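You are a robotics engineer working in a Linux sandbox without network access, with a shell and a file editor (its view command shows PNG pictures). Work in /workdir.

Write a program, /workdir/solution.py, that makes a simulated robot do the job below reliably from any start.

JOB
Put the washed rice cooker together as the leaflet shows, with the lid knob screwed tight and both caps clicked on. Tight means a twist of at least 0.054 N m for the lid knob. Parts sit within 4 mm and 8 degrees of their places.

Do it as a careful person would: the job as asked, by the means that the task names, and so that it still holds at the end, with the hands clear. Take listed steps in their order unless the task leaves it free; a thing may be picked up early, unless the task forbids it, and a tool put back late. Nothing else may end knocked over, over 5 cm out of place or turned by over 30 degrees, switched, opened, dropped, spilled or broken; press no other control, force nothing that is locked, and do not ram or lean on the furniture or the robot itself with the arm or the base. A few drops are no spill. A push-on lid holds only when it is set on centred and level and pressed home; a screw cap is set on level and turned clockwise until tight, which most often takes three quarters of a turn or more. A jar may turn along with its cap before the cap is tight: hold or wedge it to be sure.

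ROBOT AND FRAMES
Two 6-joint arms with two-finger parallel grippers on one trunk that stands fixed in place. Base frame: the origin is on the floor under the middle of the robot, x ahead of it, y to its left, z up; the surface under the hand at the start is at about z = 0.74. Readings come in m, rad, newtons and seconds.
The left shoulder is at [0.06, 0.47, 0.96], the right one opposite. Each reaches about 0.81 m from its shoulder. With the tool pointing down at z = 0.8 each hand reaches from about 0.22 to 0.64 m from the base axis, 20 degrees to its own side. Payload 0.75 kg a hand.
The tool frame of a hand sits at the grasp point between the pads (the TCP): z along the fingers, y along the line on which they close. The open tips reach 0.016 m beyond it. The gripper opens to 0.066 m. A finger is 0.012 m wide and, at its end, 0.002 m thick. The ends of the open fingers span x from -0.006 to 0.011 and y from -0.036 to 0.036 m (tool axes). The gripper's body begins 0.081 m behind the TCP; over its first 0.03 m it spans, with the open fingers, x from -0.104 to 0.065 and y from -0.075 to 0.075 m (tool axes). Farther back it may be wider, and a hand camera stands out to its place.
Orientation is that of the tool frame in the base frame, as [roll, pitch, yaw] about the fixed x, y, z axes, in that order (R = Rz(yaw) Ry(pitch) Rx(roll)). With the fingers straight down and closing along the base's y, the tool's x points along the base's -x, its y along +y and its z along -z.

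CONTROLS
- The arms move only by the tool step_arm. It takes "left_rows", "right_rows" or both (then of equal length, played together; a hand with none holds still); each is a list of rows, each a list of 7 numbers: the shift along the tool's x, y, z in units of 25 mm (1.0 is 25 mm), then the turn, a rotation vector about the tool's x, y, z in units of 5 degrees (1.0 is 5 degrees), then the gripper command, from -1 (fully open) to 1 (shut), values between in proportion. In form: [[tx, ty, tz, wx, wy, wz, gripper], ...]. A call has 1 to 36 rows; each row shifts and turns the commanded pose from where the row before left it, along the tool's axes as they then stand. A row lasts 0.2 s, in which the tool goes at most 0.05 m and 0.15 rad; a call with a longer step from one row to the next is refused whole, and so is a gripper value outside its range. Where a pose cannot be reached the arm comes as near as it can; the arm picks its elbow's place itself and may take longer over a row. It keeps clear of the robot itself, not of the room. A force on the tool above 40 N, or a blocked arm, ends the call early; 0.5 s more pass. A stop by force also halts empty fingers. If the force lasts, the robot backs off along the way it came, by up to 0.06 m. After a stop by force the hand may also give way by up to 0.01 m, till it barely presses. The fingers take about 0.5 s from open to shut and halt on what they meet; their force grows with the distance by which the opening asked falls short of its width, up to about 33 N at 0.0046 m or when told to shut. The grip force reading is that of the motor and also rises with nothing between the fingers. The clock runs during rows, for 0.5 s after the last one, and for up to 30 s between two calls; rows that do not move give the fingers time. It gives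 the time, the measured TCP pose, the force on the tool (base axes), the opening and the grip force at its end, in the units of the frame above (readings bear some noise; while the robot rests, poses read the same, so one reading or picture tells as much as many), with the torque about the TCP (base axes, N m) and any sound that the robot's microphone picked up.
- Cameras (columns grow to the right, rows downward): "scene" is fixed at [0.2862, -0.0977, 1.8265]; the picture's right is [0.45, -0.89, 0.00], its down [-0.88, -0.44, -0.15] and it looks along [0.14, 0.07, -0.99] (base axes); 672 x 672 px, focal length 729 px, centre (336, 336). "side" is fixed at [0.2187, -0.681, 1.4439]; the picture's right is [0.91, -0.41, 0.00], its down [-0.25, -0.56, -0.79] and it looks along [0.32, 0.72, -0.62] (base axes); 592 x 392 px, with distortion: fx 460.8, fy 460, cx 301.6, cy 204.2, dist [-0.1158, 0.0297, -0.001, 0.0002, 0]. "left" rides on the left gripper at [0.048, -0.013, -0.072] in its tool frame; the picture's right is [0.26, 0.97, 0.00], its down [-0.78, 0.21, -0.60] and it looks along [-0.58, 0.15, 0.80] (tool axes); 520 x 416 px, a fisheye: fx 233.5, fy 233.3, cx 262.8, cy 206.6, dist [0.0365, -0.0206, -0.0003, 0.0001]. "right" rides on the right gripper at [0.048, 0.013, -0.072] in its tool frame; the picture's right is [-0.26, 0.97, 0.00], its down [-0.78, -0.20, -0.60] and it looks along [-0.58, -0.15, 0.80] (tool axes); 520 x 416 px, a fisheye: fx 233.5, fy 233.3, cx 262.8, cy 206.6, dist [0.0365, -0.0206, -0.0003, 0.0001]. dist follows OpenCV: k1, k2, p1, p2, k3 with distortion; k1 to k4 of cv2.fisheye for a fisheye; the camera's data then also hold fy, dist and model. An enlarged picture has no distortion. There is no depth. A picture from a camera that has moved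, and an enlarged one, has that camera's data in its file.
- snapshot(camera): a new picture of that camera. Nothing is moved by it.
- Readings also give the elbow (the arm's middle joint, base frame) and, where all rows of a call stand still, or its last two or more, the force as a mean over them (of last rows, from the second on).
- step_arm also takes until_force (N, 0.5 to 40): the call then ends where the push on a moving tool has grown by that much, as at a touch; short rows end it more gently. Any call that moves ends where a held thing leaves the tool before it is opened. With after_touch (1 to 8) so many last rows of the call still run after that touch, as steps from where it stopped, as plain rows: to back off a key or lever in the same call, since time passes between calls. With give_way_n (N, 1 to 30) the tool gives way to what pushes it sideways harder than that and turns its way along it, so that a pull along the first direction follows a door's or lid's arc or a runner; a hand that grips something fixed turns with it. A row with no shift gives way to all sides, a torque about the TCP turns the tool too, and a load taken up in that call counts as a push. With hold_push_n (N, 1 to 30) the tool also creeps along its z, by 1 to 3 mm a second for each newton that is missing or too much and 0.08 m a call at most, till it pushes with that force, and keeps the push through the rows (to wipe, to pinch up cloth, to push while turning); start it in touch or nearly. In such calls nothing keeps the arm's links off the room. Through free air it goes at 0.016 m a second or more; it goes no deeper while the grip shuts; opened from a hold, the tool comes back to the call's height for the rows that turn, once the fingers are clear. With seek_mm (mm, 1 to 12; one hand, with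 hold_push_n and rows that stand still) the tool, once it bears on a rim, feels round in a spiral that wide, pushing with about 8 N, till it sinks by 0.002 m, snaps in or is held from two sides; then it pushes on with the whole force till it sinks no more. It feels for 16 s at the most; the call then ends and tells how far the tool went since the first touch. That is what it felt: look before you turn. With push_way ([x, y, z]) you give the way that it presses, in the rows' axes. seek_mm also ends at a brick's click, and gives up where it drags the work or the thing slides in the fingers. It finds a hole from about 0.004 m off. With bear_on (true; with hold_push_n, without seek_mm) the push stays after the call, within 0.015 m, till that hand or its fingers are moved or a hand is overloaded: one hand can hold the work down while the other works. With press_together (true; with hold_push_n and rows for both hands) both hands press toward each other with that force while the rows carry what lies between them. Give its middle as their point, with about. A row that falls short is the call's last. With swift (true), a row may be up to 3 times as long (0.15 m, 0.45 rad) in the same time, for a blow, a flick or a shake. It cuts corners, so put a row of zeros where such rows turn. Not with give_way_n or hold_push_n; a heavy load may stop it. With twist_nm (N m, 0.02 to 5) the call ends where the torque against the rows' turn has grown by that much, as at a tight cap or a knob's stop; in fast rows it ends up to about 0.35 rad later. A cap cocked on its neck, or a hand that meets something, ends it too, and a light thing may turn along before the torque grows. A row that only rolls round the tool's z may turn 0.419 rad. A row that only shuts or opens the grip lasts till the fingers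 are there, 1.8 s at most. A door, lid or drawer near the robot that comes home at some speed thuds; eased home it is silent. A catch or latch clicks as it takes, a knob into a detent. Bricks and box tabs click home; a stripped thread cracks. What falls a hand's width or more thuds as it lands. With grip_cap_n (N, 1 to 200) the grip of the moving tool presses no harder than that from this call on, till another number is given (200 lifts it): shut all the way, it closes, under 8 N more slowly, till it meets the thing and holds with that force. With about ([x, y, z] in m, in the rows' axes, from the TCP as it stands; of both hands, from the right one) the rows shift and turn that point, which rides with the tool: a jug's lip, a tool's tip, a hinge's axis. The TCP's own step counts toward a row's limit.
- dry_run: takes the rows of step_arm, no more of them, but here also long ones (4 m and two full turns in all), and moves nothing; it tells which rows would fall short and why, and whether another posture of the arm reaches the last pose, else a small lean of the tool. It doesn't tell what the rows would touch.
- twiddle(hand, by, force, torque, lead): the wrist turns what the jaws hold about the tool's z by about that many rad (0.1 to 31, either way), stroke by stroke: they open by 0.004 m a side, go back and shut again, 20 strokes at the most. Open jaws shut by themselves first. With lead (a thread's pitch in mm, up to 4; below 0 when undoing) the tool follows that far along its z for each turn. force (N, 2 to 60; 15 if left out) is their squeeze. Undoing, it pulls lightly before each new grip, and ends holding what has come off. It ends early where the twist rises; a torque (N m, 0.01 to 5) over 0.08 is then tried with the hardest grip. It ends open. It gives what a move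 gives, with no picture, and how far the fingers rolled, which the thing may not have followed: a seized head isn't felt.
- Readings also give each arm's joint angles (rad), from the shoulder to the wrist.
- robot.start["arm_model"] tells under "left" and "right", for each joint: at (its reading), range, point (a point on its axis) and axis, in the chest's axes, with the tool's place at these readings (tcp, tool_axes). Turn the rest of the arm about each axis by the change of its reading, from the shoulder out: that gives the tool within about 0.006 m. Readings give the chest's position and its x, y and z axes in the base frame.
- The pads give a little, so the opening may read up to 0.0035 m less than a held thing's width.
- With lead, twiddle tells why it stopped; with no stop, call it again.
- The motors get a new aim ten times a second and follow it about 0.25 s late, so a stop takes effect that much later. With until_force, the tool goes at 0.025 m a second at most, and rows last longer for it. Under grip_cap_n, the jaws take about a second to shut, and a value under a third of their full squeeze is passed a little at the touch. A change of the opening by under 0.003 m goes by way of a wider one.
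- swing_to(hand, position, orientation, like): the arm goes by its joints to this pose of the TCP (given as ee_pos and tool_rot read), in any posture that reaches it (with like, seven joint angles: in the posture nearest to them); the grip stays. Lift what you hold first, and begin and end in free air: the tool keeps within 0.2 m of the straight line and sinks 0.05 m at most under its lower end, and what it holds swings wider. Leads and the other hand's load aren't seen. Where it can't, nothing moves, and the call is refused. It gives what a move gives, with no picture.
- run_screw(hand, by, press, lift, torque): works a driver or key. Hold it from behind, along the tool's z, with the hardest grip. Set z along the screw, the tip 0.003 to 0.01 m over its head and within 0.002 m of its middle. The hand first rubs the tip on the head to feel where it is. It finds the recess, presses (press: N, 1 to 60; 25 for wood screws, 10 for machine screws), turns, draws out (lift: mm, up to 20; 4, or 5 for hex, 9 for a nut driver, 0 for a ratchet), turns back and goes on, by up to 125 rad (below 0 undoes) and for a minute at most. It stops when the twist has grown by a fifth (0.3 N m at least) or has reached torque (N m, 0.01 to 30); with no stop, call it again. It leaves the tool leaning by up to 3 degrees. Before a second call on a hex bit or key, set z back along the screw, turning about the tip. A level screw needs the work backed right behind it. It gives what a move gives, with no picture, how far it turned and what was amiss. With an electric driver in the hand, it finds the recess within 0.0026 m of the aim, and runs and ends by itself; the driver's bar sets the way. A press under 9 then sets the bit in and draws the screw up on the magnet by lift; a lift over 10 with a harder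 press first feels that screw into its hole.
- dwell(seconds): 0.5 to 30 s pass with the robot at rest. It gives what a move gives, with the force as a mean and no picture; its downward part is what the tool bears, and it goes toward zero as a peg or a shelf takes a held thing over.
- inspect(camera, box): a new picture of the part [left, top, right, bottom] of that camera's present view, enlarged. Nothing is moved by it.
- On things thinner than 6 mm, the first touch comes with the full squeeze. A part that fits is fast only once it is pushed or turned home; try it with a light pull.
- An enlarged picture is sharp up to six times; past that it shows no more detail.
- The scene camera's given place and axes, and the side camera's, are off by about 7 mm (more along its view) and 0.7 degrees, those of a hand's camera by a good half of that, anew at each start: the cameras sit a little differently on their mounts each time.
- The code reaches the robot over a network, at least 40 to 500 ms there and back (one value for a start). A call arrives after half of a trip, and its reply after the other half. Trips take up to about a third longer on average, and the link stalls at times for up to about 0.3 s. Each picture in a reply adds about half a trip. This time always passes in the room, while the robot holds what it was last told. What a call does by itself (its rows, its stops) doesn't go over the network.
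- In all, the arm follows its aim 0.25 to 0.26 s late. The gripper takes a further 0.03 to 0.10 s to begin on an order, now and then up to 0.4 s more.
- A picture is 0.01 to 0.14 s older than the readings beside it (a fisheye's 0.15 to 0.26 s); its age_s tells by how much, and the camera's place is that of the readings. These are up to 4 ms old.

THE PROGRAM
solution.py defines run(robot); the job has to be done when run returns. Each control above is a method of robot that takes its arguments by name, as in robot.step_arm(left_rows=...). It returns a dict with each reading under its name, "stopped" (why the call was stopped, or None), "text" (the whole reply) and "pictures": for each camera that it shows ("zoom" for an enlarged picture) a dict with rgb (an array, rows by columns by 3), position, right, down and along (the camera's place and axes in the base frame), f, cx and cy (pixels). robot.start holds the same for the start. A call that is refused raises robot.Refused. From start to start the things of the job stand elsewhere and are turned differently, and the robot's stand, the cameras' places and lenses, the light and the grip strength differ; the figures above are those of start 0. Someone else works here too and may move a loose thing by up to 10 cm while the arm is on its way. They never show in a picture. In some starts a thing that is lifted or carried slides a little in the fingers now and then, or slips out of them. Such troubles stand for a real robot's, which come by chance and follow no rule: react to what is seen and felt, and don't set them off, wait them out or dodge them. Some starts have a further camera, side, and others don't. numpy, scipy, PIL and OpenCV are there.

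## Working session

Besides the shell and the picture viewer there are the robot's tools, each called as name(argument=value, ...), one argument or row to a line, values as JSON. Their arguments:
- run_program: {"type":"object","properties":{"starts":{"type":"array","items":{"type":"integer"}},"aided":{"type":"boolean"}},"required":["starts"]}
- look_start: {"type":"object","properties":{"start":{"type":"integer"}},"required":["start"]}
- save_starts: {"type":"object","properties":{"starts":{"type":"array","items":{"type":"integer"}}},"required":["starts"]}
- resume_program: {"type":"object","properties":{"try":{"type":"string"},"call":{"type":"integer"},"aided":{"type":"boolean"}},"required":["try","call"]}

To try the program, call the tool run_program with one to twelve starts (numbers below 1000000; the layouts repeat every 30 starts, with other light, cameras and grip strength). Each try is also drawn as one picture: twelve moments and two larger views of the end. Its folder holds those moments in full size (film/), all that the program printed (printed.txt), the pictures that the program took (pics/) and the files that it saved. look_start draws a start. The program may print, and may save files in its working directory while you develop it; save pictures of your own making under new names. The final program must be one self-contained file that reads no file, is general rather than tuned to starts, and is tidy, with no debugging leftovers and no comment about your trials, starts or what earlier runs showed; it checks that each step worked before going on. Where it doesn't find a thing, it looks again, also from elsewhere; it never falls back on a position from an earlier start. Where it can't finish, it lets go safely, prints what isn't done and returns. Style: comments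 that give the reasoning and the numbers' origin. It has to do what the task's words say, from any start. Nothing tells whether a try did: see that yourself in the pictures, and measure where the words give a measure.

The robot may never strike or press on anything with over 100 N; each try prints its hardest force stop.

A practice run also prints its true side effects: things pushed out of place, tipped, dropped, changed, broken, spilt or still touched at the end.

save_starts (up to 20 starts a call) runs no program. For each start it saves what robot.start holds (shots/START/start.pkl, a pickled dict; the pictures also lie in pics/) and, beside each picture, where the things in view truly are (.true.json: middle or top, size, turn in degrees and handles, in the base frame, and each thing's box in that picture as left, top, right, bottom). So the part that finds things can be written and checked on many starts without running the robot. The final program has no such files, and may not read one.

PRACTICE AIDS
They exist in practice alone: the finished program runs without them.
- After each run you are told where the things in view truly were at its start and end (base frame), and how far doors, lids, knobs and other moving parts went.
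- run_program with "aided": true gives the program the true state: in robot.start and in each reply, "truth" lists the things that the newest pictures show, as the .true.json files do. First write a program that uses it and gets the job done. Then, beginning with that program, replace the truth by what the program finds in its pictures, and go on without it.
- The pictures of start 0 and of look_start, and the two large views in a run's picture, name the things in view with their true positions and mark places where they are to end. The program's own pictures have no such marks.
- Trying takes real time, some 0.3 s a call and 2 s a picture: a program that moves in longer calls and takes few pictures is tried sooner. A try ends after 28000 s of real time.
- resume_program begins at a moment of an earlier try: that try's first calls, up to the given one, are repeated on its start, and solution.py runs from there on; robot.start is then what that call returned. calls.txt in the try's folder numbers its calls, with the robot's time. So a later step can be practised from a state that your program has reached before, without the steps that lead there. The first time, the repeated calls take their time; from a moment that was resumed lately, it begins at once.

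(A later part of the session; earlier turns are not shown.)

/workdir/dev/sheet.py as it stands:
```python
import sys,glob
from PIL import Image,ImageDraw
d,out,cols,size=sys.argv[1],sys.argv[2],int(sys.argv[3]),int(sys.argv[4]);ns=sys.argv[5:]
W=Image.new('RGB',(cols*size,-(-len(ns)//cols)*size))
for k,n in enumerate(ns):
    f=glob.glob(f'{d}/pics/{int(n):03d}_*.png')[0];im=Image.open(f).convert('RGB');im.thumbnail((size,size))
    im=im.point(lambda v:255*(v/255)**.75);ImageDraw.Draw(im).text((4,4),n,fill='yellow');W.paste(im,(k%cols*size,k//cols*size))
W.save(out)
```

```bash
cd /workdir; cat src/40_arm.py; cat src/60_cell.py
```

```text
# ---------------------------------------------------------------- arms

# Link lengths from robot.start["arm_model"]: the upper arm is 0.3 m long with a 0.06 m kink.
UPPER_ARM, KINK, FOREARM, HAND = np.hypot(0.3, 0.06), np.arctan2(0.06, 0.3), 0.3, 0.1997
REAL_JOINTS = [0, 1, 3, 4, 5, 6]  # the third of the seven readings is a dummy
# Friction gives each joint a play: half of the way that its aim must go back before it follows (rad, measured).
# The shoulder also hangs below its aim, by so much for each metre that the elbow, the wrist and the tool
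# reach out, and its play grows by a share of that.
PLAY = np.array([2.1, 4.5, 6.0, 3.2, 4.0, 3.4]) * 1e-3
SAG_PER_M, PLAY_PER_SAG = (0.015, 0.0184, 0.0173), 0.72
SHOULDER, ELBOW = np.eye(6)[1:3]
PLAY_SHARE = np.array([0.8, 1, 0.25, 0.25, 0.25, 0.25])  # of the play that a small step makes up for; more overshoots
SHOULDER_STIFFNESS = 230  # N m/rad, from the force readings while pressing
# How far the true arm may be from the read one: joint zeros, sag (shoulder, elbow, wrist), base, tool.
ARM_DOUBT = np.r_[0.03, 0.02, 0.02, 0.07, 0.03, 0.03, 0.02, 0.01, 0.01, np.repeat([0.015, 0.006, 0.002, 0.007], 3)]
OPEN = 0.066
PAD = np.array([2.5, 0, 10]) * MM  # the middle of the pads' front part, in the tool's axes
FINGER_BOX = (150, 90, 380, 320)  # the part of a hand's picture that holds the open fingers


def finger_edges(width):
    """The sharp edges of both fingers that the hand's camera sees, measured in its pictures."""
    shape = Shape()
    lines = [((-2.4, 0, 16), (-22.1, 5.5, -40), 24), ((-2.4, 0, 16), (7.3, 0, 16), 6),
             ((7.3, 1.9, 16), (14.6, 17.8, -20), 18)]
    for side in (-1, 1):
        for start, end, count in lines:
            start, end = (np.array([start, end]) * MM + Y * width / 2) * [1, side, 1]
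            shape.add_edge(np.linspace(start, end, count + 2)[1:-1], unit(end - start), X, X, 0)
    return shape


def finger_screen(width):
    """A little more than what the fingers hide from the hand's camera."""
    tip = [(-3.4, -0.7, 17), (8.3, -0.7, 17), (8.3, 3, 17), (-3.4, 3, 17),
           (-23, 4.7, -40), (-24, 27, -40), (20, 29.5, -40), (22, 4.7, -40)]
    root = [(-17, 3, -22), (19, 3, -22), (19, 21, -22), (31, 5, -38), (31, 29, -38), (32, 6, -52), (32, 30, -52),
            (-29, 5, -52), (-29, 30, -52), (-20, 7, -85), (20, 7, -85), (-20, 30, -85), (20, 30, -85)]
    shape = Shape()
    for side, corners in itertools.product((-1, 1), (tip, root)):
        shape.hull((np.array(corners) + Y * width / MM / 2) * [1, side, 1])
    return shape


class Trouble(Exception):
    """A step went wrong in a way that calls for letting go and a fresh look."""


class Arm:
    """One arm. Joints are as they are read; `pose` and `solve` go between them and where the fingers truly are."""

    def __init__(self, robot, name):
        self.robot, self.name = robot, name
        self.sign = -1 if name == 'left' else 1
        model = robot.start['arm_model'][name]
        self.shoulder = np.array(robot.start['chest position']) + model['point'][1]
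        self.low, self.high = np.array(model['range'])[REAL_JOINTS].T
        self.low[4] = 0.12  # a wrist that stays bent one way never passes its singular pose
        self.low[2] = 0.51  # the straighter the elbow, the more roughly the robot follows a small step
        self.base, self.mount = np.eye(4), np.eye(4)
        self.sightings, self.rest = [], None
        self.set_errors(np.zeros(len(ARM_DOUBT)))
        self.lead = np.zeros(6)  # how far each joint's aim is ahead of it
        self.balked = 0.0  # the way down that the hand was asked and has not gone; it presses by 0.7 N a mm
        self.opening, self.heard = OPEN, ''
        self.take_reading(robot.start)
        self.lens = Lens(robot.start['pictures'][name])
        self.camera = inverse(self.read_pose) @ self.lens.pose

    # -- geometry

    def links(self, joints):
        """The elbow, the wrist and the tool's pose of an arm without errors, in the base frame."""
        q = np.moveaxis(joints, -1, 0)
        waist = turns(Z, self.sign * q[0])
        elbow = self.shoulder + UPPER_ARM * (waist @ turns(Y, q[1] + KINK))[..., 2]
        fore = waist @ turns(Y, q[1] + q[2])
        wrist = elbow + FOREARM * fore[..., 2]
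        hand = fore @ turns(Z, self.sign * q[3]) @ turns(Y, q[4]) @ turns(Z, self.sign * q[5])
        return elbow, wrist, frame(hand, wrist + HAND * hand[..., 2])

    def unfold(self, pose, straightest=KINK):
        """The joints of an arm without errors for a pose in the base frame, or as near to it as that elbow allows."""
        wrist = pose[..., :3, 3] - HAND * pose[..., :3, 2] - self.shoulder
        span = np.minimum(norm(wrist), abs(UPPER_ARM + FOREARM * np.exp(1j * (straightest - KINK))))
        rise = np.arccos(np.clip((UPPER_ARM ** 2 + span ** 2 - FOREARM ** 2) / (2 * UPPER_ARM * span), -1, 1))
        bend = np.arccos(np.clip((span ** 2 - UPPER_ARM ** 2 - FOREARM ** 2) / (2 * UPPER_ARM * FOREARM), -1, 1))
        upper = np.arctan2(norm(wrist[..., :2]), wrist[..., 2]) - rise
        hand = (turns(Z, heading(wrist)) @ turns(Y, upper + bend)).swapaxes(-1, -2) @ pose[..., :3, :3]
        return np.stack([self.sign * heading(wrist), upper - KINK, bend + KINK, self.sign * heading(hand[..., 2]),
                         tilt(hand), self.sign * np.arctan2(hand[..., 2, 1], -hand[..., 2, 0])], -1)

    def set_errors(self, errors):
        self.errors = errors
        self.origin = nudged(np.eye(4), errors[9:15]) @ self.base
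        self.tool = nudged(np.eye(4), errors[15:])

    def bent(self, joints):
        """What each joint truly has more than it reads: its zero's error and its sag under the arm's weight."""
        upper, fore = joints[..., 1] + KINK, joints[..., 1] + joints[..., 2]
        hand = np.sin(fore) * np.cos(joints[..., 4]) + np.cos(fore) * np.sin(joints[..., 4]) * np.cos(joints[..., 3])
        more = np.zeros(joints.shape) + self.errors[:6]
        more[..., 1] += self.errors[6] * (0.5 * np.sin(upper) + 0.3 * np.sin(fore) - 0.5)
        more[..., 2] += self.errors[7] * (np.sin(fore) - 1 + 0.2 * hand)
        more[..., 4] += self.errors[8] * hand
        return more

    def pose(self, joints=None):
        joints = self.joints if joints is None else joints
        return self.origin @ self.links(joints + self.bent(joints))[2] @ self.tool

    def solve(self, poses):
        true = self.unfold(inverse(self.origin) @ poses @ inverse(self.tool), self.low[2] - 0.05 + self.errors[2])
        return true - self.bent(true - self.bent(true))

    def room(self, joints):
        """How far the joints are from their ends (rad); below zero is out of reach."""
        return np.minimum(joints - self.low, self.high - joints).min(-1) - 0.04

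    def learn(self, joints, fit):
        """Takes in a sighting of the fixed things, which showed them at fit.pose instead of at the origin."""
        # The model can't follow the arm more closely than 0.4 mm and 0.1 degrees at the hand.
        seen = inverse(fit.pose) @ self.pose(joints)
        lever = np.eye(6)
        lever[:3, 3:] = np.cross(seen[:3, 3], np.eye(3))
        doubt = lever @ np.linalg.inv(fit.info + np.eye(6)) @ lever.T + np.diag([0.4 * MM] * 3 + [0.1 * DEG] * 3) ** 2
        self.sightings.append((joints, seen, np.linalg.cholesky(np.linalg.inv(doubt)).T))

        def misfit(errors):
            self.set_errors(errors)
            return np.concatenate([errors / ARM_DOUBT] + [w @ gap(s, self.pose(q)) for q, s, w in self.sightings])

        self.set_errors(least_squares(misfit, self.errors, x_scale=ARM_DOUBT, loss='soft_l1', f_scale=2.5).x)

    # -- moves

    def take_reading(self, reply):
        self.reply = reply
        # The pose is given more finely than the joints are.
        rotation = Rotation.from_euler('xyz', reply[self.name + '_tool_rot']).as_matrix()
        self.read_pose = frame(rotation, reply[self.name + '_ee_pos'])
        self.joints = self.unfold(self.read_pose)
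        self.width = reply[self.name + '_width']

    def reaches(self, joints):
        """How far the elbow, the wrist and the tool stand out from the shoulder."""
        elbow, wrist, tool = self.links(joints)
        outward = turns(Z, self.sign * joints[..., 0])[..., 0]
        return np.stack([dot(p - self.shoulder, outward) for p in (elbow, wrist, tool[..., :3, 3])], -1)

    def sag(self, joints):
        return (self.reaches(joints) @ SAG_PER_M)[..., None] * SHOULDER

    def play(self, joints):
        return PLAY + PLAY_PER_SAG * self.sag(joints)

    def strain(self, joints, push):
        """The further lead of the shoulder that presses the hand down by so many newtons."""
        return push * self.reaches(joints)[..., 2:] / SHOULDER_STIFFNESS * SHOULDER

    def row(self, step=np.zeros(6)):
        return [*map(float, step[:3] / 0.025), *map(float, step[3:] / (5 * DEG)), float(1 - 2 * self.opening / OPEN)]

    def send(self, rows, **options):
        for first in range(0, len(rows), 36):
            self.take_reading(self.robot.step_arm(**{self.name + '_rows': rows[first:first + 36]}, **options))
            self.heard += ' '.join(line for line in self.reply['text'].splitlines() if line.startswith('heard'))
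            self.heard = self.heard.split('pop')[-1]  # a cap snaps as it goes on, and pops as it comes off again
            if self.reply['stopped'] or 'out of reach' in self.reply['text']:
                self.lead = self.sag(self.joints)  # both set the aim to the reading
                raise Trouble(self.reply['stopped'] or 'the arm fell short')

    def follow(self, path, pace=0.045, rest=2, push=0.0, **options):
        """Goes through the joint postures of the path, at most `pace` metres a row, making up for the joints' play."""
        start, self.balked = self.joints, 0.0
        path = np.vstack([start, np.clip(path, self.low - 0.06 * ELBOW, self.high)])
        path = np.vstack([start] + [np.linspace(a, b, int(abs(b - a).max() / 0.02) + 2)[1:]
                                    for a, b in zip(path, path[1:])])
        turned, slacks = start, [np.clip(self.lead / self.play(start), -1, 1)]
        for joints in path[1:]:
            moved = abs(joints - turned) > 3e-4
            slacks.append(np.where(moved, np.sign(joints - turned), slacks[-1]))
            turned = np.where(moved, joints, turned)
        aims = path + self.play(path) * slacks + self.strain(path, push)
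        self.drive(np.vstack([start + self.lead, aims[1:]]), pace, rest, **options)
        play = self.play(self.joints)
        self.lead = np.where(SHOULDER * push, self.lead, np.clip(self.lead, -play, play))
        # A shoulder that has just moved freely is at the end of its play, however wide that is here.
        way, since = slacks[-1][1], np.flatnonzero(np.r_[True, np.array(slacks)[1:, 1] != slacks[-1][1]])[-1]
        asked, went = way * (path[-1, 1] - path[since, 1]), way * (self.joints[1] - path[since, 1])
        if not push and went > max(2e-3, min(0.5 * asked, 0.008)):
            self.lead[1] = way * play[1]

    def drive(self, aims, pace, rest, **options):
        """Leads the joints' aims through these postures, of which the first is the present aim."""
        last, aims = aims[-1], aims - self.sag(aims)
        poses = self.links(aims)[2]
        steps = np.array([gap(a, b) for a, b in zip(poses, poses[1:])])
        cost = np.max([norm(steps[:, :3]) / pace, norm(steps[:, 3:]) / min(0.14, 6 * pace),
                       abs(np.diff(aims, axis=0)).max(1) / 0.2], 0)
        way = np.r_[0, np.cumsum(cost + 1e-9)]
        # The first and the last row of a long way are half as long, which spares what is carried a jolt.
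        sizes = np.ones(int(np.ceil(way[-1]))) if way[-1] < 3 else np.r_[0.5, np.ones(int(way[-1])), 0.5]
        marks = np.r_[0, np.cumsum(sizes)] / sizes.sum() * way[-1]
        poses = self.links(np.column_stack([np.interp(marks, way, column) for column in aims.T]))[2]
        rows = [self.row(gap(np.eye(4), inverse(a) @ b)) for a, b in zip(poses, poses[1:])]
        self.send(rows + [self.row()] * rest, **options)
        self.lead = last - self.joints

    def rates(self, point):
        """The step (see nudged) of a point of the tool for each radian of each joint, as columns."""
        poses = self.pose(self.joints + np.vstack([np.zeros(6), 1e-5 * np.eye(6)])) @ shift(point)
        return np.column_stack([gap(poses[0], pose) for pose in poses[1:]]) / 1e-5

    def miss(self, goal, point):
        return gap(self.pose() @ shift(point), goal @ shift(point))

    def creep(self, miss, point, far=False, push=0.0, gain=1.0):
        """Adds to the joints' aims what makes up a small miss (see nudged) of a point of the tool.

        The shoulder has so much play that it serves only to come down from afar and to press by `push` newtons.
        The other joints do the rest at the cost of a slight tilt: a degree weighs as much as half a millimetre.
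        """
        weights = np.array([1, 1, 0.35] + [0.1 if far else 0.03] * 3)
        rates = weights[:, None] * self.rates(point)
        for free in (1 - SHOULDER * (not far), 1 - SHOULDER):
            damped = np.vstack([rates * free, 0.012 * np.eye(6)])
            change = np.linalg.lstsq(damped, np.r_[weights * miss, np.zeros(6)], rcond=None)[0]
            if change[1] >= 0:
                break
        play = self.play(self.joints)
        lead = np.where(abs(change) > 3e-4, np.sign(change) * play, self.lead)
        if push or change[1] > 3e-4:
            lead[1] = (play + self.strain(self.joints, push))[1]
        else:  # an idle shoulder's aim is drawn back into its play, where the robot's own unrest can't move it
            lead[1] = min(lead[1], play[1] - 0.008)
        step = np.where(SHOULDER, 1, gain) * change + PLAY_SHARE * (lead - self.lead)
        height, asked = carry(self.pose(), point)[2], -gain * miss[2]
        self.drive(self.joints + self.lead + np.outer([0, 1], step), 0.008, 2)
        went = height - carry(self.pose(), point)[2]
        self.lead, self.balked = lead, max(self.balked * (went < 0.4 * abs(asked)) + asked - max(went, 0), 0)

    def ease(self, point):
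        """Takes back the steps down that the hand could not follow, and with them its push."""
        if self.balked > 2 * MM:
            self.creep(np.r_[Z * self.balked, 0, 0, 0], point)

    def lower(self, goal, point, height=0.0, within=0.8 * MM, way=Z, floor=-np.inf):
        """Comes down along a way, in ever shorter steps, till a point of the tool is that high over its goal.

        Every step lands a millimetre or so off by chance, so less is asked after some. A point that gets
        below the height `floor` has slipped into its place, and is left there.
        """
        for count in range(12):
            miss = self.miss(goal, point)
            above, aside, slack = -miss[2] - height, miss[:3] - way * miss[2], max(0.25 + 0.15 * count, 1)
            near = max(abs(above) / (1.5 * MM), norm(aside) / within) < slack and norm(miss[3:]) < 4 * DEG
            if near or -miss[2] < floor:
                break
            if self.balked > 0.012:
                self.ease(point)
                raise Trouble('something is in the way')
            far = above > 4 * MM
            miss[:3] = aside - way * (min(0.6 * above, 0.03) if far else above)
            self.creep(miss, point, far, gain=0.8)
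        return self.miss(goal, point)

    def sink(self, goal, point, free):
        """Goes down till a point of the tool is at its place or rests on something, and gives the height left.

        Below the height `free` nothing is expected before the goal, so the steps are longer there.
        """
        for count in range(24):
            miss = self.miss(goal, point)
            height = -miss[2]
            if height < 1 * MM or self.balked > 6 * MM:
                break
            far = 7 * MM < height < free and self.balked < 4 * MM
            miss[2] = -min(0.6 * height, 0.01) if far else -min(height + 1 * MM, 3.5 * MM)
            if count < 4 and height > free + 3 * MM and norm(miss[:2]) > 1.2 * MM:
                miss[2] = 0  # so far aside it would land on the rim
            self.creep(miss, point, far)
            note('   sink', self.miss(goal, point) * 1e3, 'balk %.1f' % (self.balked * 1e3), 'Fz', self.reply[self.name + '_contact_force'][2])
        self.ease(point)
        return height

    def line(self, pose, **options):
        """Goes straight to the pose."""
        here = self.pose()
        self.follow(self.solve(between(here, pose, int(norm(gap(here, pose)[:3]) / 0.01) + 1)), **options)

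    def set_fingers(self, opening, **options):
        self.opening = float(np.clip(opening, 0, OPEN))
        self.send([self.row()] * 2, **options)

    def check_hold(self, width):
        """The pads give by up to 3.5 mm; empty fingers shut to almost nothing, and press just as hard."""
        apart = max(width - 4.5 * MM, 0.8 * MM) < self.width < width + 2.5 * MM
        if not apart or self.reply[self.name + '_grasp_force'] < 10:
            raise Trouble('the fingers do not hold it')

    def grip(self, width):
        self.set_fingers(0)
        if self.reply[self.name + '_grasp_force'] < 20:  # the gripper is sometimes slow to begin
            self.set_fingers(0)
        self.check_hold(width)

    # -- the hand's camera

    def eye_pose(self, tool=None):
        return (self.pose() if tool is None else tool) @ self.mount @ self.camera

    def view(self, box=None):
        """A picture, placed by the arm's model."""
        if box is None:
            reply = self.robot.snapshot(camera=self.name)
        else:
            reply = self.robot.inspect(camera=self.name, box=[int(b) for b in box])
        view = View(reply['pictures'][self.name if box is None else 'zoom'])
        view.pose, view.tool = self.eye_pose(), self.pose()
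        view.screens = [(finger_screen(self.width), view.tool)]
        return view

    def close_view(self, point=None, radius=None):
        """An enlarged picture of a ball in the world, if it is in view. Without a ball, the whole picture."""
        if point is None:
            return self.view()
        self.lens.pose = self.eye_pose()
        box = self.lens.box_around(point, radius)
        return None if box is None else self.view(box)

    def find_fingers(self):
        """The camera sits a few millimetres off on its mount; the fingers in its pictures tell how."""
        views, shapes = [], []
        for opening in (0.028, OPEN):
            self.set_fingers(opening)
            view = self.view(FINGER_BOX)
            view.pose, view.screens = inverse(self.pose()) @ view.pose, []
            views.append(view)
            shapes.append(finger_edges(self.width))
        spread = [6 * MM] * 3 + [0.4 * DEG] * 3
        starts = [pose for depth in range(-16, 17, 4) for _, pose in
                  slides(views[0], shapes[0], shift(unit(PAD - views[0].eye) * depth * MM), 14 * MM, 2)]
        fit = max((refine(views, shapes, start, spread, (20, 14, 9, 6, 4, 3), np.eye(4)) for start in starts),
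                  key=lambda f: f.score)
        if fit.score > 0.4:
            self.mount = inverse(fit.pose) @ self.mount
        note(self.name, 'fingers', fit.score, gap(np.eye(4), self.mount) * 1e3)


# ---------------------------------------------------------------- finding the cooker and the arms' errors

BOARD_HEIGHT = 0.75  # the board is 10 mm thick and lies on a surface at about 0.74 m
WORK_AREA = (0.26, -0.32), (0.7, 0.36)  # what the hands reach of that surface, in the base frame


class Cell:
    """The robot with its cameras, in the cooker's world."""

    def __init__(self, robot):
        self.robot = robot
        self.arms = [Arm(robot, name) for name in ('left', 'right')]
        self.cooker, self.fixed = cooker_shape(), with_board(cooker_shape())
        self.things = {'cooker': Thing('cooker', self.cooker, np.eye(4)),
                       'board': Thing('board', with_board(Shape()), np.eye(4)),
                       'table': slab('table', -800, 800, -900, 900, -60, -10)}
        self.scene_fix = np.eye(4)
        self.scene_lens = Lens(robot.start['pictures']['scene'])
        self.scene_given = self.scene_lens.pose
        for arm in self.arms:
            arm.rest = self.rest_joints(arm)

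    def scene_view(self, point=None, radius=None):
        if point is None:
            view = View(self.robot.snapshot(camera='scene')['pictures']['scene'])
        else:
            box = self.scene_lens.box_around(np.asarray(point, float), radius)
            if box is None:
                return None
            view = View(self.robot.inspect(camera='scene', box=box)['pictures']['zoom'])
        view.pose = self.scene_fix @ view.pose
        return view

    def rest_joints(self, arm):
        """Folded beside the board, and swung outward if the scene camera looks in from that side."""
        eye = self.scene_given[:3, 3]
        sights = unit(np.array(list(itertools.product(*np.linspace(*WORK_AREA, 12).T, [BOARD_HEIGHT]))) - eye)

        def cost(joints):
            elbow, wrist, tool = arm.links(joints)
            body = np.vstack([np.linspace(elbow, wrist, 8), carry(tool, hand_balls(OPEN)[::4, :3])]) - eye
            return (norm(np.cross(body[:, None], sights)).min(0) < 0.035).mean() + 0.06 * abs(joints[0])

        folded = arm.unfold(tool_pose(arm.shoulder + [0.24, 0.02 * arm.sign, 0.1], 0.0))
        return min((folded - swing * DEG * np.eye(6)[0] for swing in (0, 30, 60, 90)), key=cost)

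    def parked(self, arm):
        return abs(arm.joints - arm.rest).max() < 0.2

    def park(self, arm):
        if not self.parked(arm):
            self.travel(arm, arm.rest)

    def find_cooker(self, radius):
        """Sets the world's origin from the scene camera, searching in tiles of that radius. Tells whether it could."""
        view = self.scene_view()
        spread = [0.02] * 3 + [0.7 * DEG, 0.7 * DEG, 0.3]
        tiles = [shift((x, y, BOARD_HEIGHT)) for x in np.arange(0.38, 0.76, 1.7 * radius)
                 for y in np.arange(-0.26, 0.36, 1.7 * radius)]
        starts = [start for tile in tiles for start in slides(view, self.cooker, tile, radius, 1, level=True)]
        starts.sort(key=lambda s: -s[0])
        rough = [refine([view], self.cooker, pose, spread, (8, 5, 3)) for _, pose in starts[:6]]
        for spot in sorted(rough, key=lambda f: -f.score)[:3]:
            views = [self.scene_view(spot.pose[:3, 3] + 0.06 * Z, 0.15), view]
            fits = [refine(views[:1], self.cooker, frame(turns(Z, yaw), spot.pose[:3, 3]), spread, (14, 9, 6, 4))
                    for yaw in np.arange(-180, 180, 12) * DEG]
            fit = refine(views, self.fixed, max(fits, key=lambda f: f.score).pose, spread, (10, 7, 5, 3, 3))
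            note('find cooker', round(fit.score, 2), gap(np.eye(4), fit.pose) * 1e3)
            if fit.score > 0.3:
                break
        else:
            return False
        self.scene_fix = inverse(fit.pose) @ self.scene_fix
        self.scene_lens.pose = self.scene_fix @ self.scene_given
        level = frame(turns(Z, heading(fit.pose[:3, 0])), [*fit.pose[:2, 3], BOARD_HEIGHT])
        for arm in self.arms:
            arm.base = inverse(level)
            arm.set_errors(arm.errors)
        # The robot's own trunk, as dry runs near it show it.
        self.things['trunk'] = slab('trunk', -200, 195, -700, 700, 500, 820, pose=inverse(level))
        return True

    def sight_cooker(self, arm, wide):
        """Finds the cooker and the board in the hand's pictures, and teaches the arm's model."""
        view = arm.view()
        spread = [0.03] * 3 + [0.1] * 3
        about = shift(arm.pose()[:3, 3])
        tilts = [np.zeros(3)] + [axis * 4 * DEG * way for axis in (X, Y, Z) for way in (-1, 1) if wide]
        starts = [pose for lean in tilts for _, pose in
                  slides(view, self.cooker, about @ spin(lean) @ inverse(about), 0.035 if wide else 0.02, 2 - wide)]
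        fits = [refine([view], self.cooker, start, spread, (12, 8, 6, 4, 3)) for start in starts]
        fit = max(fits, key=lambda f: f.score, default=None)
        close = fit and fit.score > 0.25 and arm.close_view(carry(fit.pose, 0.06 * Z), 0.125)
        if not close:
            return
        # The board's edges run beside the table's, so they come in only when the cooker alone has said where they are.
        fit = max((refine([close], self.cooker, fit.pose @ spin(Z * yaw * DEG), spread, (12, 8, 6, 4, 3))
                   for yaw in ((0, -5, 5, -10, 10) if wide else (0, -3, 3))), key=lambda f: f.score)
        fit = refine([close, view], self.fixed, fit.pose, spread, (4, 3, 3))
        note(arm.name, 'look', arm.joints, round(fit.score, 2), gap(np.eye(4), fit.pose) * 1e3)
        if fit.score > 0.3:
            arm.learn(arm.joints, fit)

    def calibrate(self, arm, looks=5):
        """Looks at the cooker from postures that differ as much as they can."""
        course = heading(-carry(arm.origin, arm.shoulder))
        sight = unit(np.array([-0.15, 0, 1]))  # from the camera, clear of the fingers
        poses = np.array([tool_pose(0.06 * Z, course + swing * DEG, lean * DEG) @ spin(X * roll * DEG) @
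                          shift(-arm.camera[:3, 3] - sight * away)
                          for swing in range(-150, 181, 30) for lean in (-35, -15, 10, 30, 45) for roll in (-20, 0, 20)
                          for away in (0.25, 0.3)])
        joints = arm.solve(poses)
        # Until the arm is known it may be 3 cm off; the paddle stands 0.147 m high.
        lowest = carry(poses, hand_balls(OPEN)[:, :3])[..., 2].min(1)
        joints = joints[(arm.room(joints) > 0.15) & (lowest > 0.185) & (abs(joints[:, 3]) < 1.3)]
        chosen = joints[norm(joints[:, 3:] - [0, 0.9, 0]).argmin()]
        arm.follow([chosen], rest=2)
        arm.find_fingers()
        apart = np.full(len(joints), np.inf)
        for _ in range(2 * looks):
            self.sight_cooker(arm, wide=len(arm.sightings) < 3)
            if len(arm.sightings) >= looks:
                break
            apart = np.minimum(apart, norm((joints - chosen) * [2, 2, 1, 1, 1, 0.4]))
            chosen = joints[apart.argmax()]
            self.travel(arm, chosen)
        note(arm.errors * 1e3)
        note(np.array([gap(s, arm.pose(q)) for q, s, w in arm.sightings]) * 1e3)

    def obstacles(self, *without):
        return [t for t in self.things.values() if t.pose is not None and t.name not in without]

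    def travel(self, arm, goal, load=None, pace=0.045, rest=2):
        """Goes through free air to a posture, by way of raised postures where the direct way is too tight."""
        things, balls = self.obstacles(load and load.name), hand_balls(max(arm.opening, arm.width), load)
        ends = np.array([arm.joints, goal])

        def raised(joints, height):
            pose = shift(Z * height) @ arm.pose(joints)
            inward = unit((carry(arm.origin, arm.shoulder) - pose[:3, 3]) * [1, 1, 0])
            options = arm.solve(shift(np.arange(0, 0.2, 0.01)[:, None] * inward) @ pose)
            return options[np.minimum(arm.room(options), 0).argmax()]

        def worth(way):
            path = np.vstack([np.linspace(a, b, int(abs(b - a).max() / 0.04) + 2) for a, b in zip(way, way[1:])])
            poses = arm.pose(path)
            free = clearance(poses, balls, things)
            # Near its ends the way needn't be freer than they are.
            need = np.minimum(*[free[i] + 0.25 * norm(poses[:, :3, 3] - poses[i, :3, 3]) - 2 * MM for i in (0, -1)])
            return (free - np.minimum(need, 0.025)).min()

        best = -np.inf, None
        for first, last in np.array([(0, 0), (4, 4), (10, 4), (4, 10), (10, 10), (18, 10), (10, 18), (20, 20)]) * 0.01:
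            way = [ends[0], raised(ends[0], first), raised(ends[1], last), ends[1]] if first else list(ends)
            way.insert(-1, goal - 0.025 * np.eye(6)[1])  # the shoulder's last move is downward, as its next will be
            best = max(best, (worth(way), way), key=lambda b: b[0])
            if best[0] >= 0:
                break
        arm.follow(best[1][1:], pace=pace, rest=rest)
```

```bash
cd /workdir; python3 dev/sheet.py runs/062_start351 v/b351.png 3 520 907 919 920 965 966 999 1011 1012 899; ls runs/062_start351; cat runs/062_start351/pics/919_zoom.json | head -30
```

```text
calls.txt
film
film.png
pics
printed.txt
solution.py
{"position": [0.5611, -0.0139, 1.0479], "right": [-0.0701, -0.9788, -0.1929], "down": [-0.8015, 0.1704, -0.5732], "along": [0.5938, 0.1144, -0.7964], "f": 381.6, "cx": 168.4, "cy": 87.7, "age_s": 0.218}
```

View /workdir/v/b351.png

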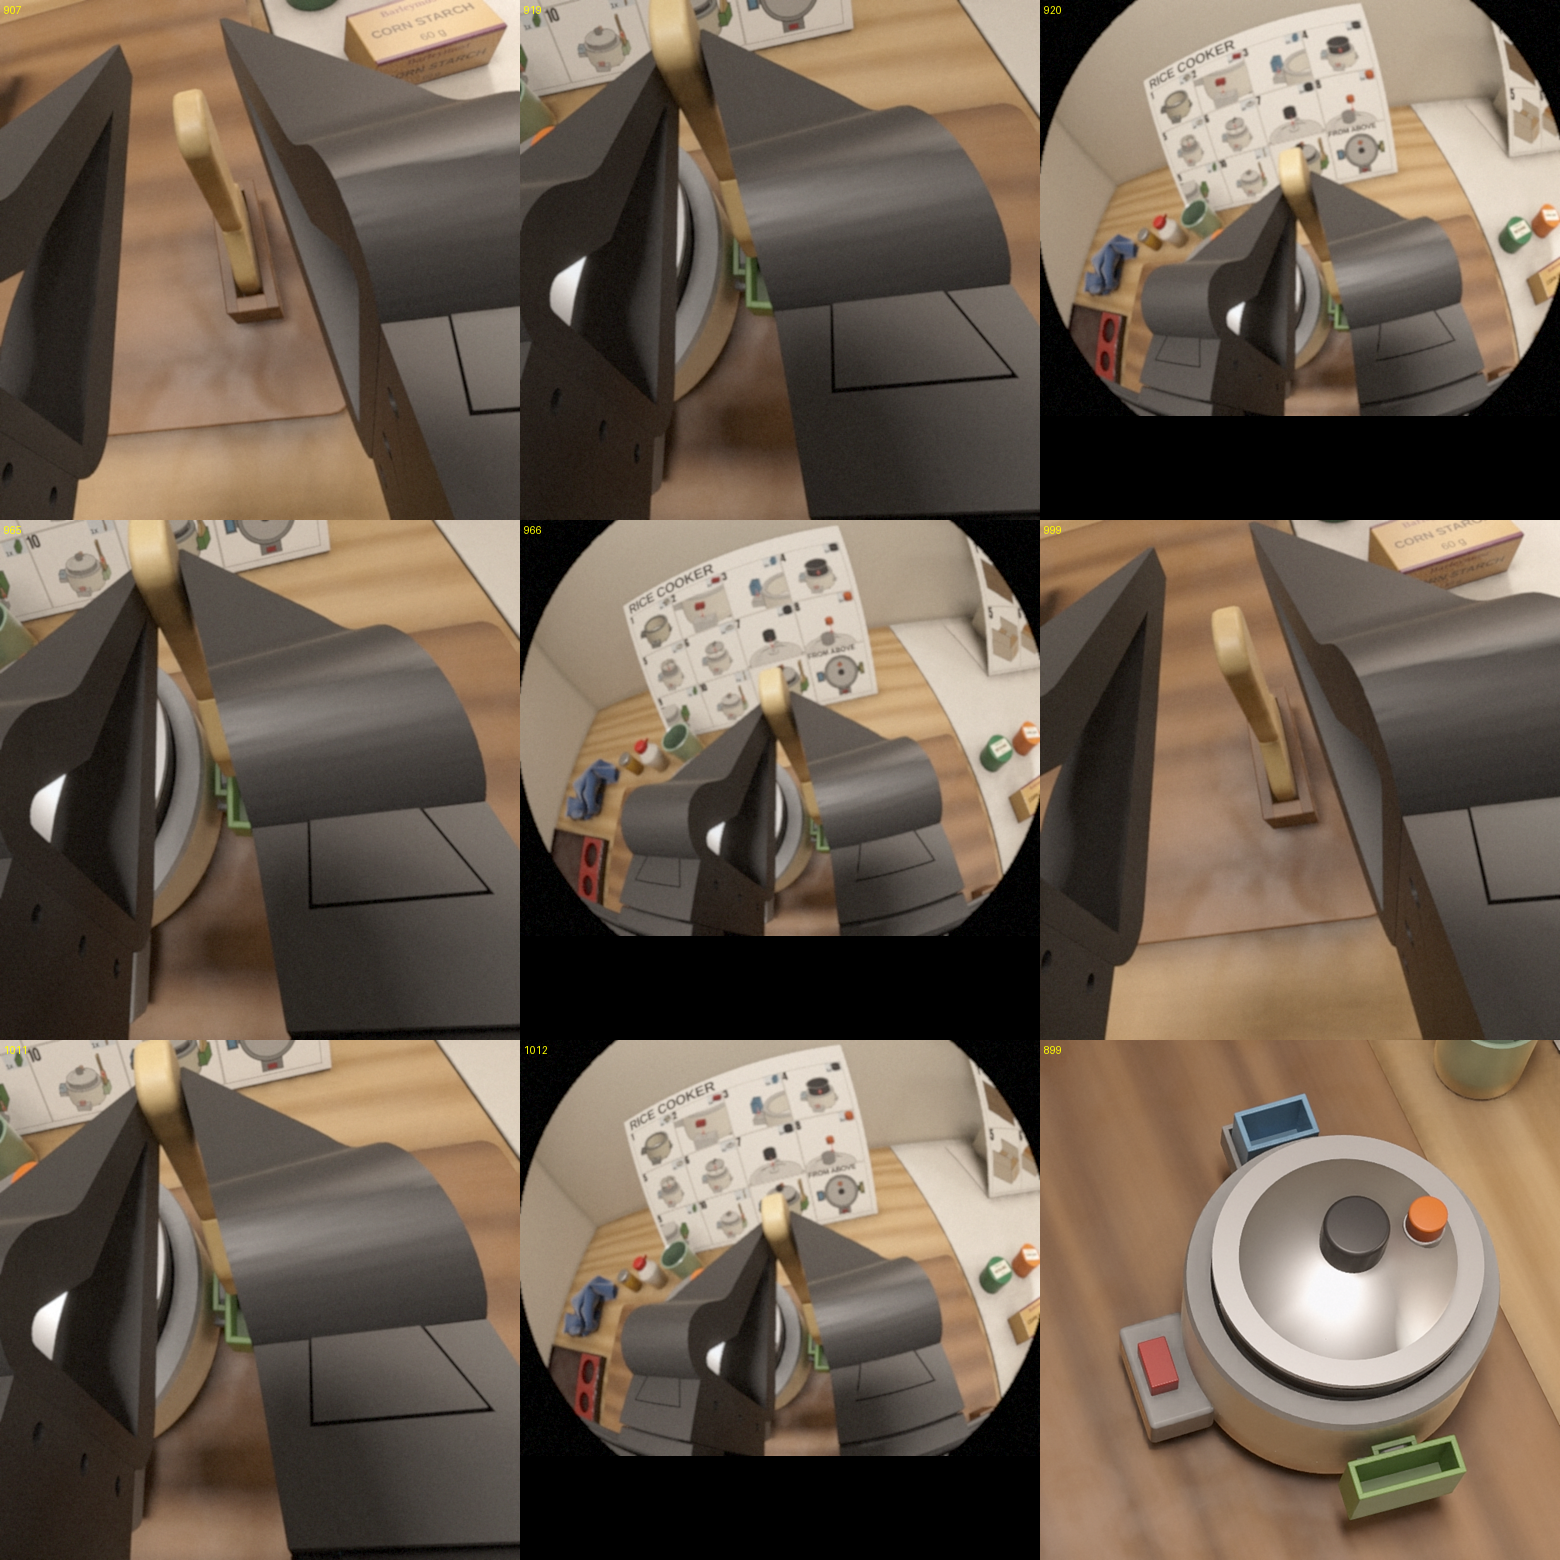

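```bash
cd /workdir; cat dev/build.py; cat dev/debug*.py 2>/dev/null | head -120; ls dev exp
```

```text
import sys,glob,ast,re
src=''.join(open(f).read() for f in sorted(glob.glob('/workdir/src/*.py')))
def strip(src):
    lines=src.split('\n');cuts=[]
    for n in ast.walk(ast.parse(src)):
        if (isinstance(n,ast.Expr) and isinstance(n.value,ast.Call) and isinstance(n.value.func,ast.Name) and n.value.func.id in('note','mark','st','tr','save_state')) or \
           (isinstance(n,ast.Assign) and ast.unparse(n.targets[0])=='TAG[0]'):
            assert n.lineno==n.end_lineno;cuts.append((n.lineno-1,n.col_offset,n.end_col_offset))
    for i,a,b in sorted(cuts,reverse=True):
        l=lines[i];head,tail=l[:a],l[b:]
        if head.endswith('; '): head=head[:-2]
        elif tail.startswith('; '): tail=tail[2:]
        lines[i]=head+tail if (head+tail).strip() else None
    out='\n'.join(l for l in lines if l is not None);ast.parse(out)
    assert not re.search(r'\b(note|mark|st|tr|desc|save_state)\(|TAG',out)
    return out
if len(sys.argv)>1: src+='\n\n'+open('/workdir/dev/hook.py').read()+open(sys.argv[1]).read()
else: src=strip(src)
open('/workdir/solution.py','w').write(src)
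dev:
__pycache__
aims.py
arm.pkl
b2.py
ba.py
base.py
build.py
callpics.py
calls.py
cooker.json
fric.py
held.py
held_test.py
held_test2.py
held_test3.py
hook.py
joints.py
kin.py
lids.py
models.py
mont.py
n.sh
near.py
p1.py
pick.py
pics.py
plot.py
poses.pkl
sheet.py
show.py
sim.py
slack.py
sv.py
t_col.py
t_fing.py
t_fing2.py
t_held.py
t_spots.py
t_stand.py
t_z.py
tau.py
tips.py
tr.py
truth.py
world.json

exp:
e1.py
e10.py
e11.py
e12.py
e13.py
e14.py
e15.py
e16.py
e17.py
e18.py
e19.py
e2.py
e20.py
e21.py
e3.py
e4.py
e5.py
e6.py
e7.py
e8.py
e9.py
full.py
```

save_starts(
  starts=[351],
)

```text
shots/351: start.pkl, pics/000_scene.true.json, pics/000_right.true.json, pics/000_left.true.json, pics/000_side.true.json
```

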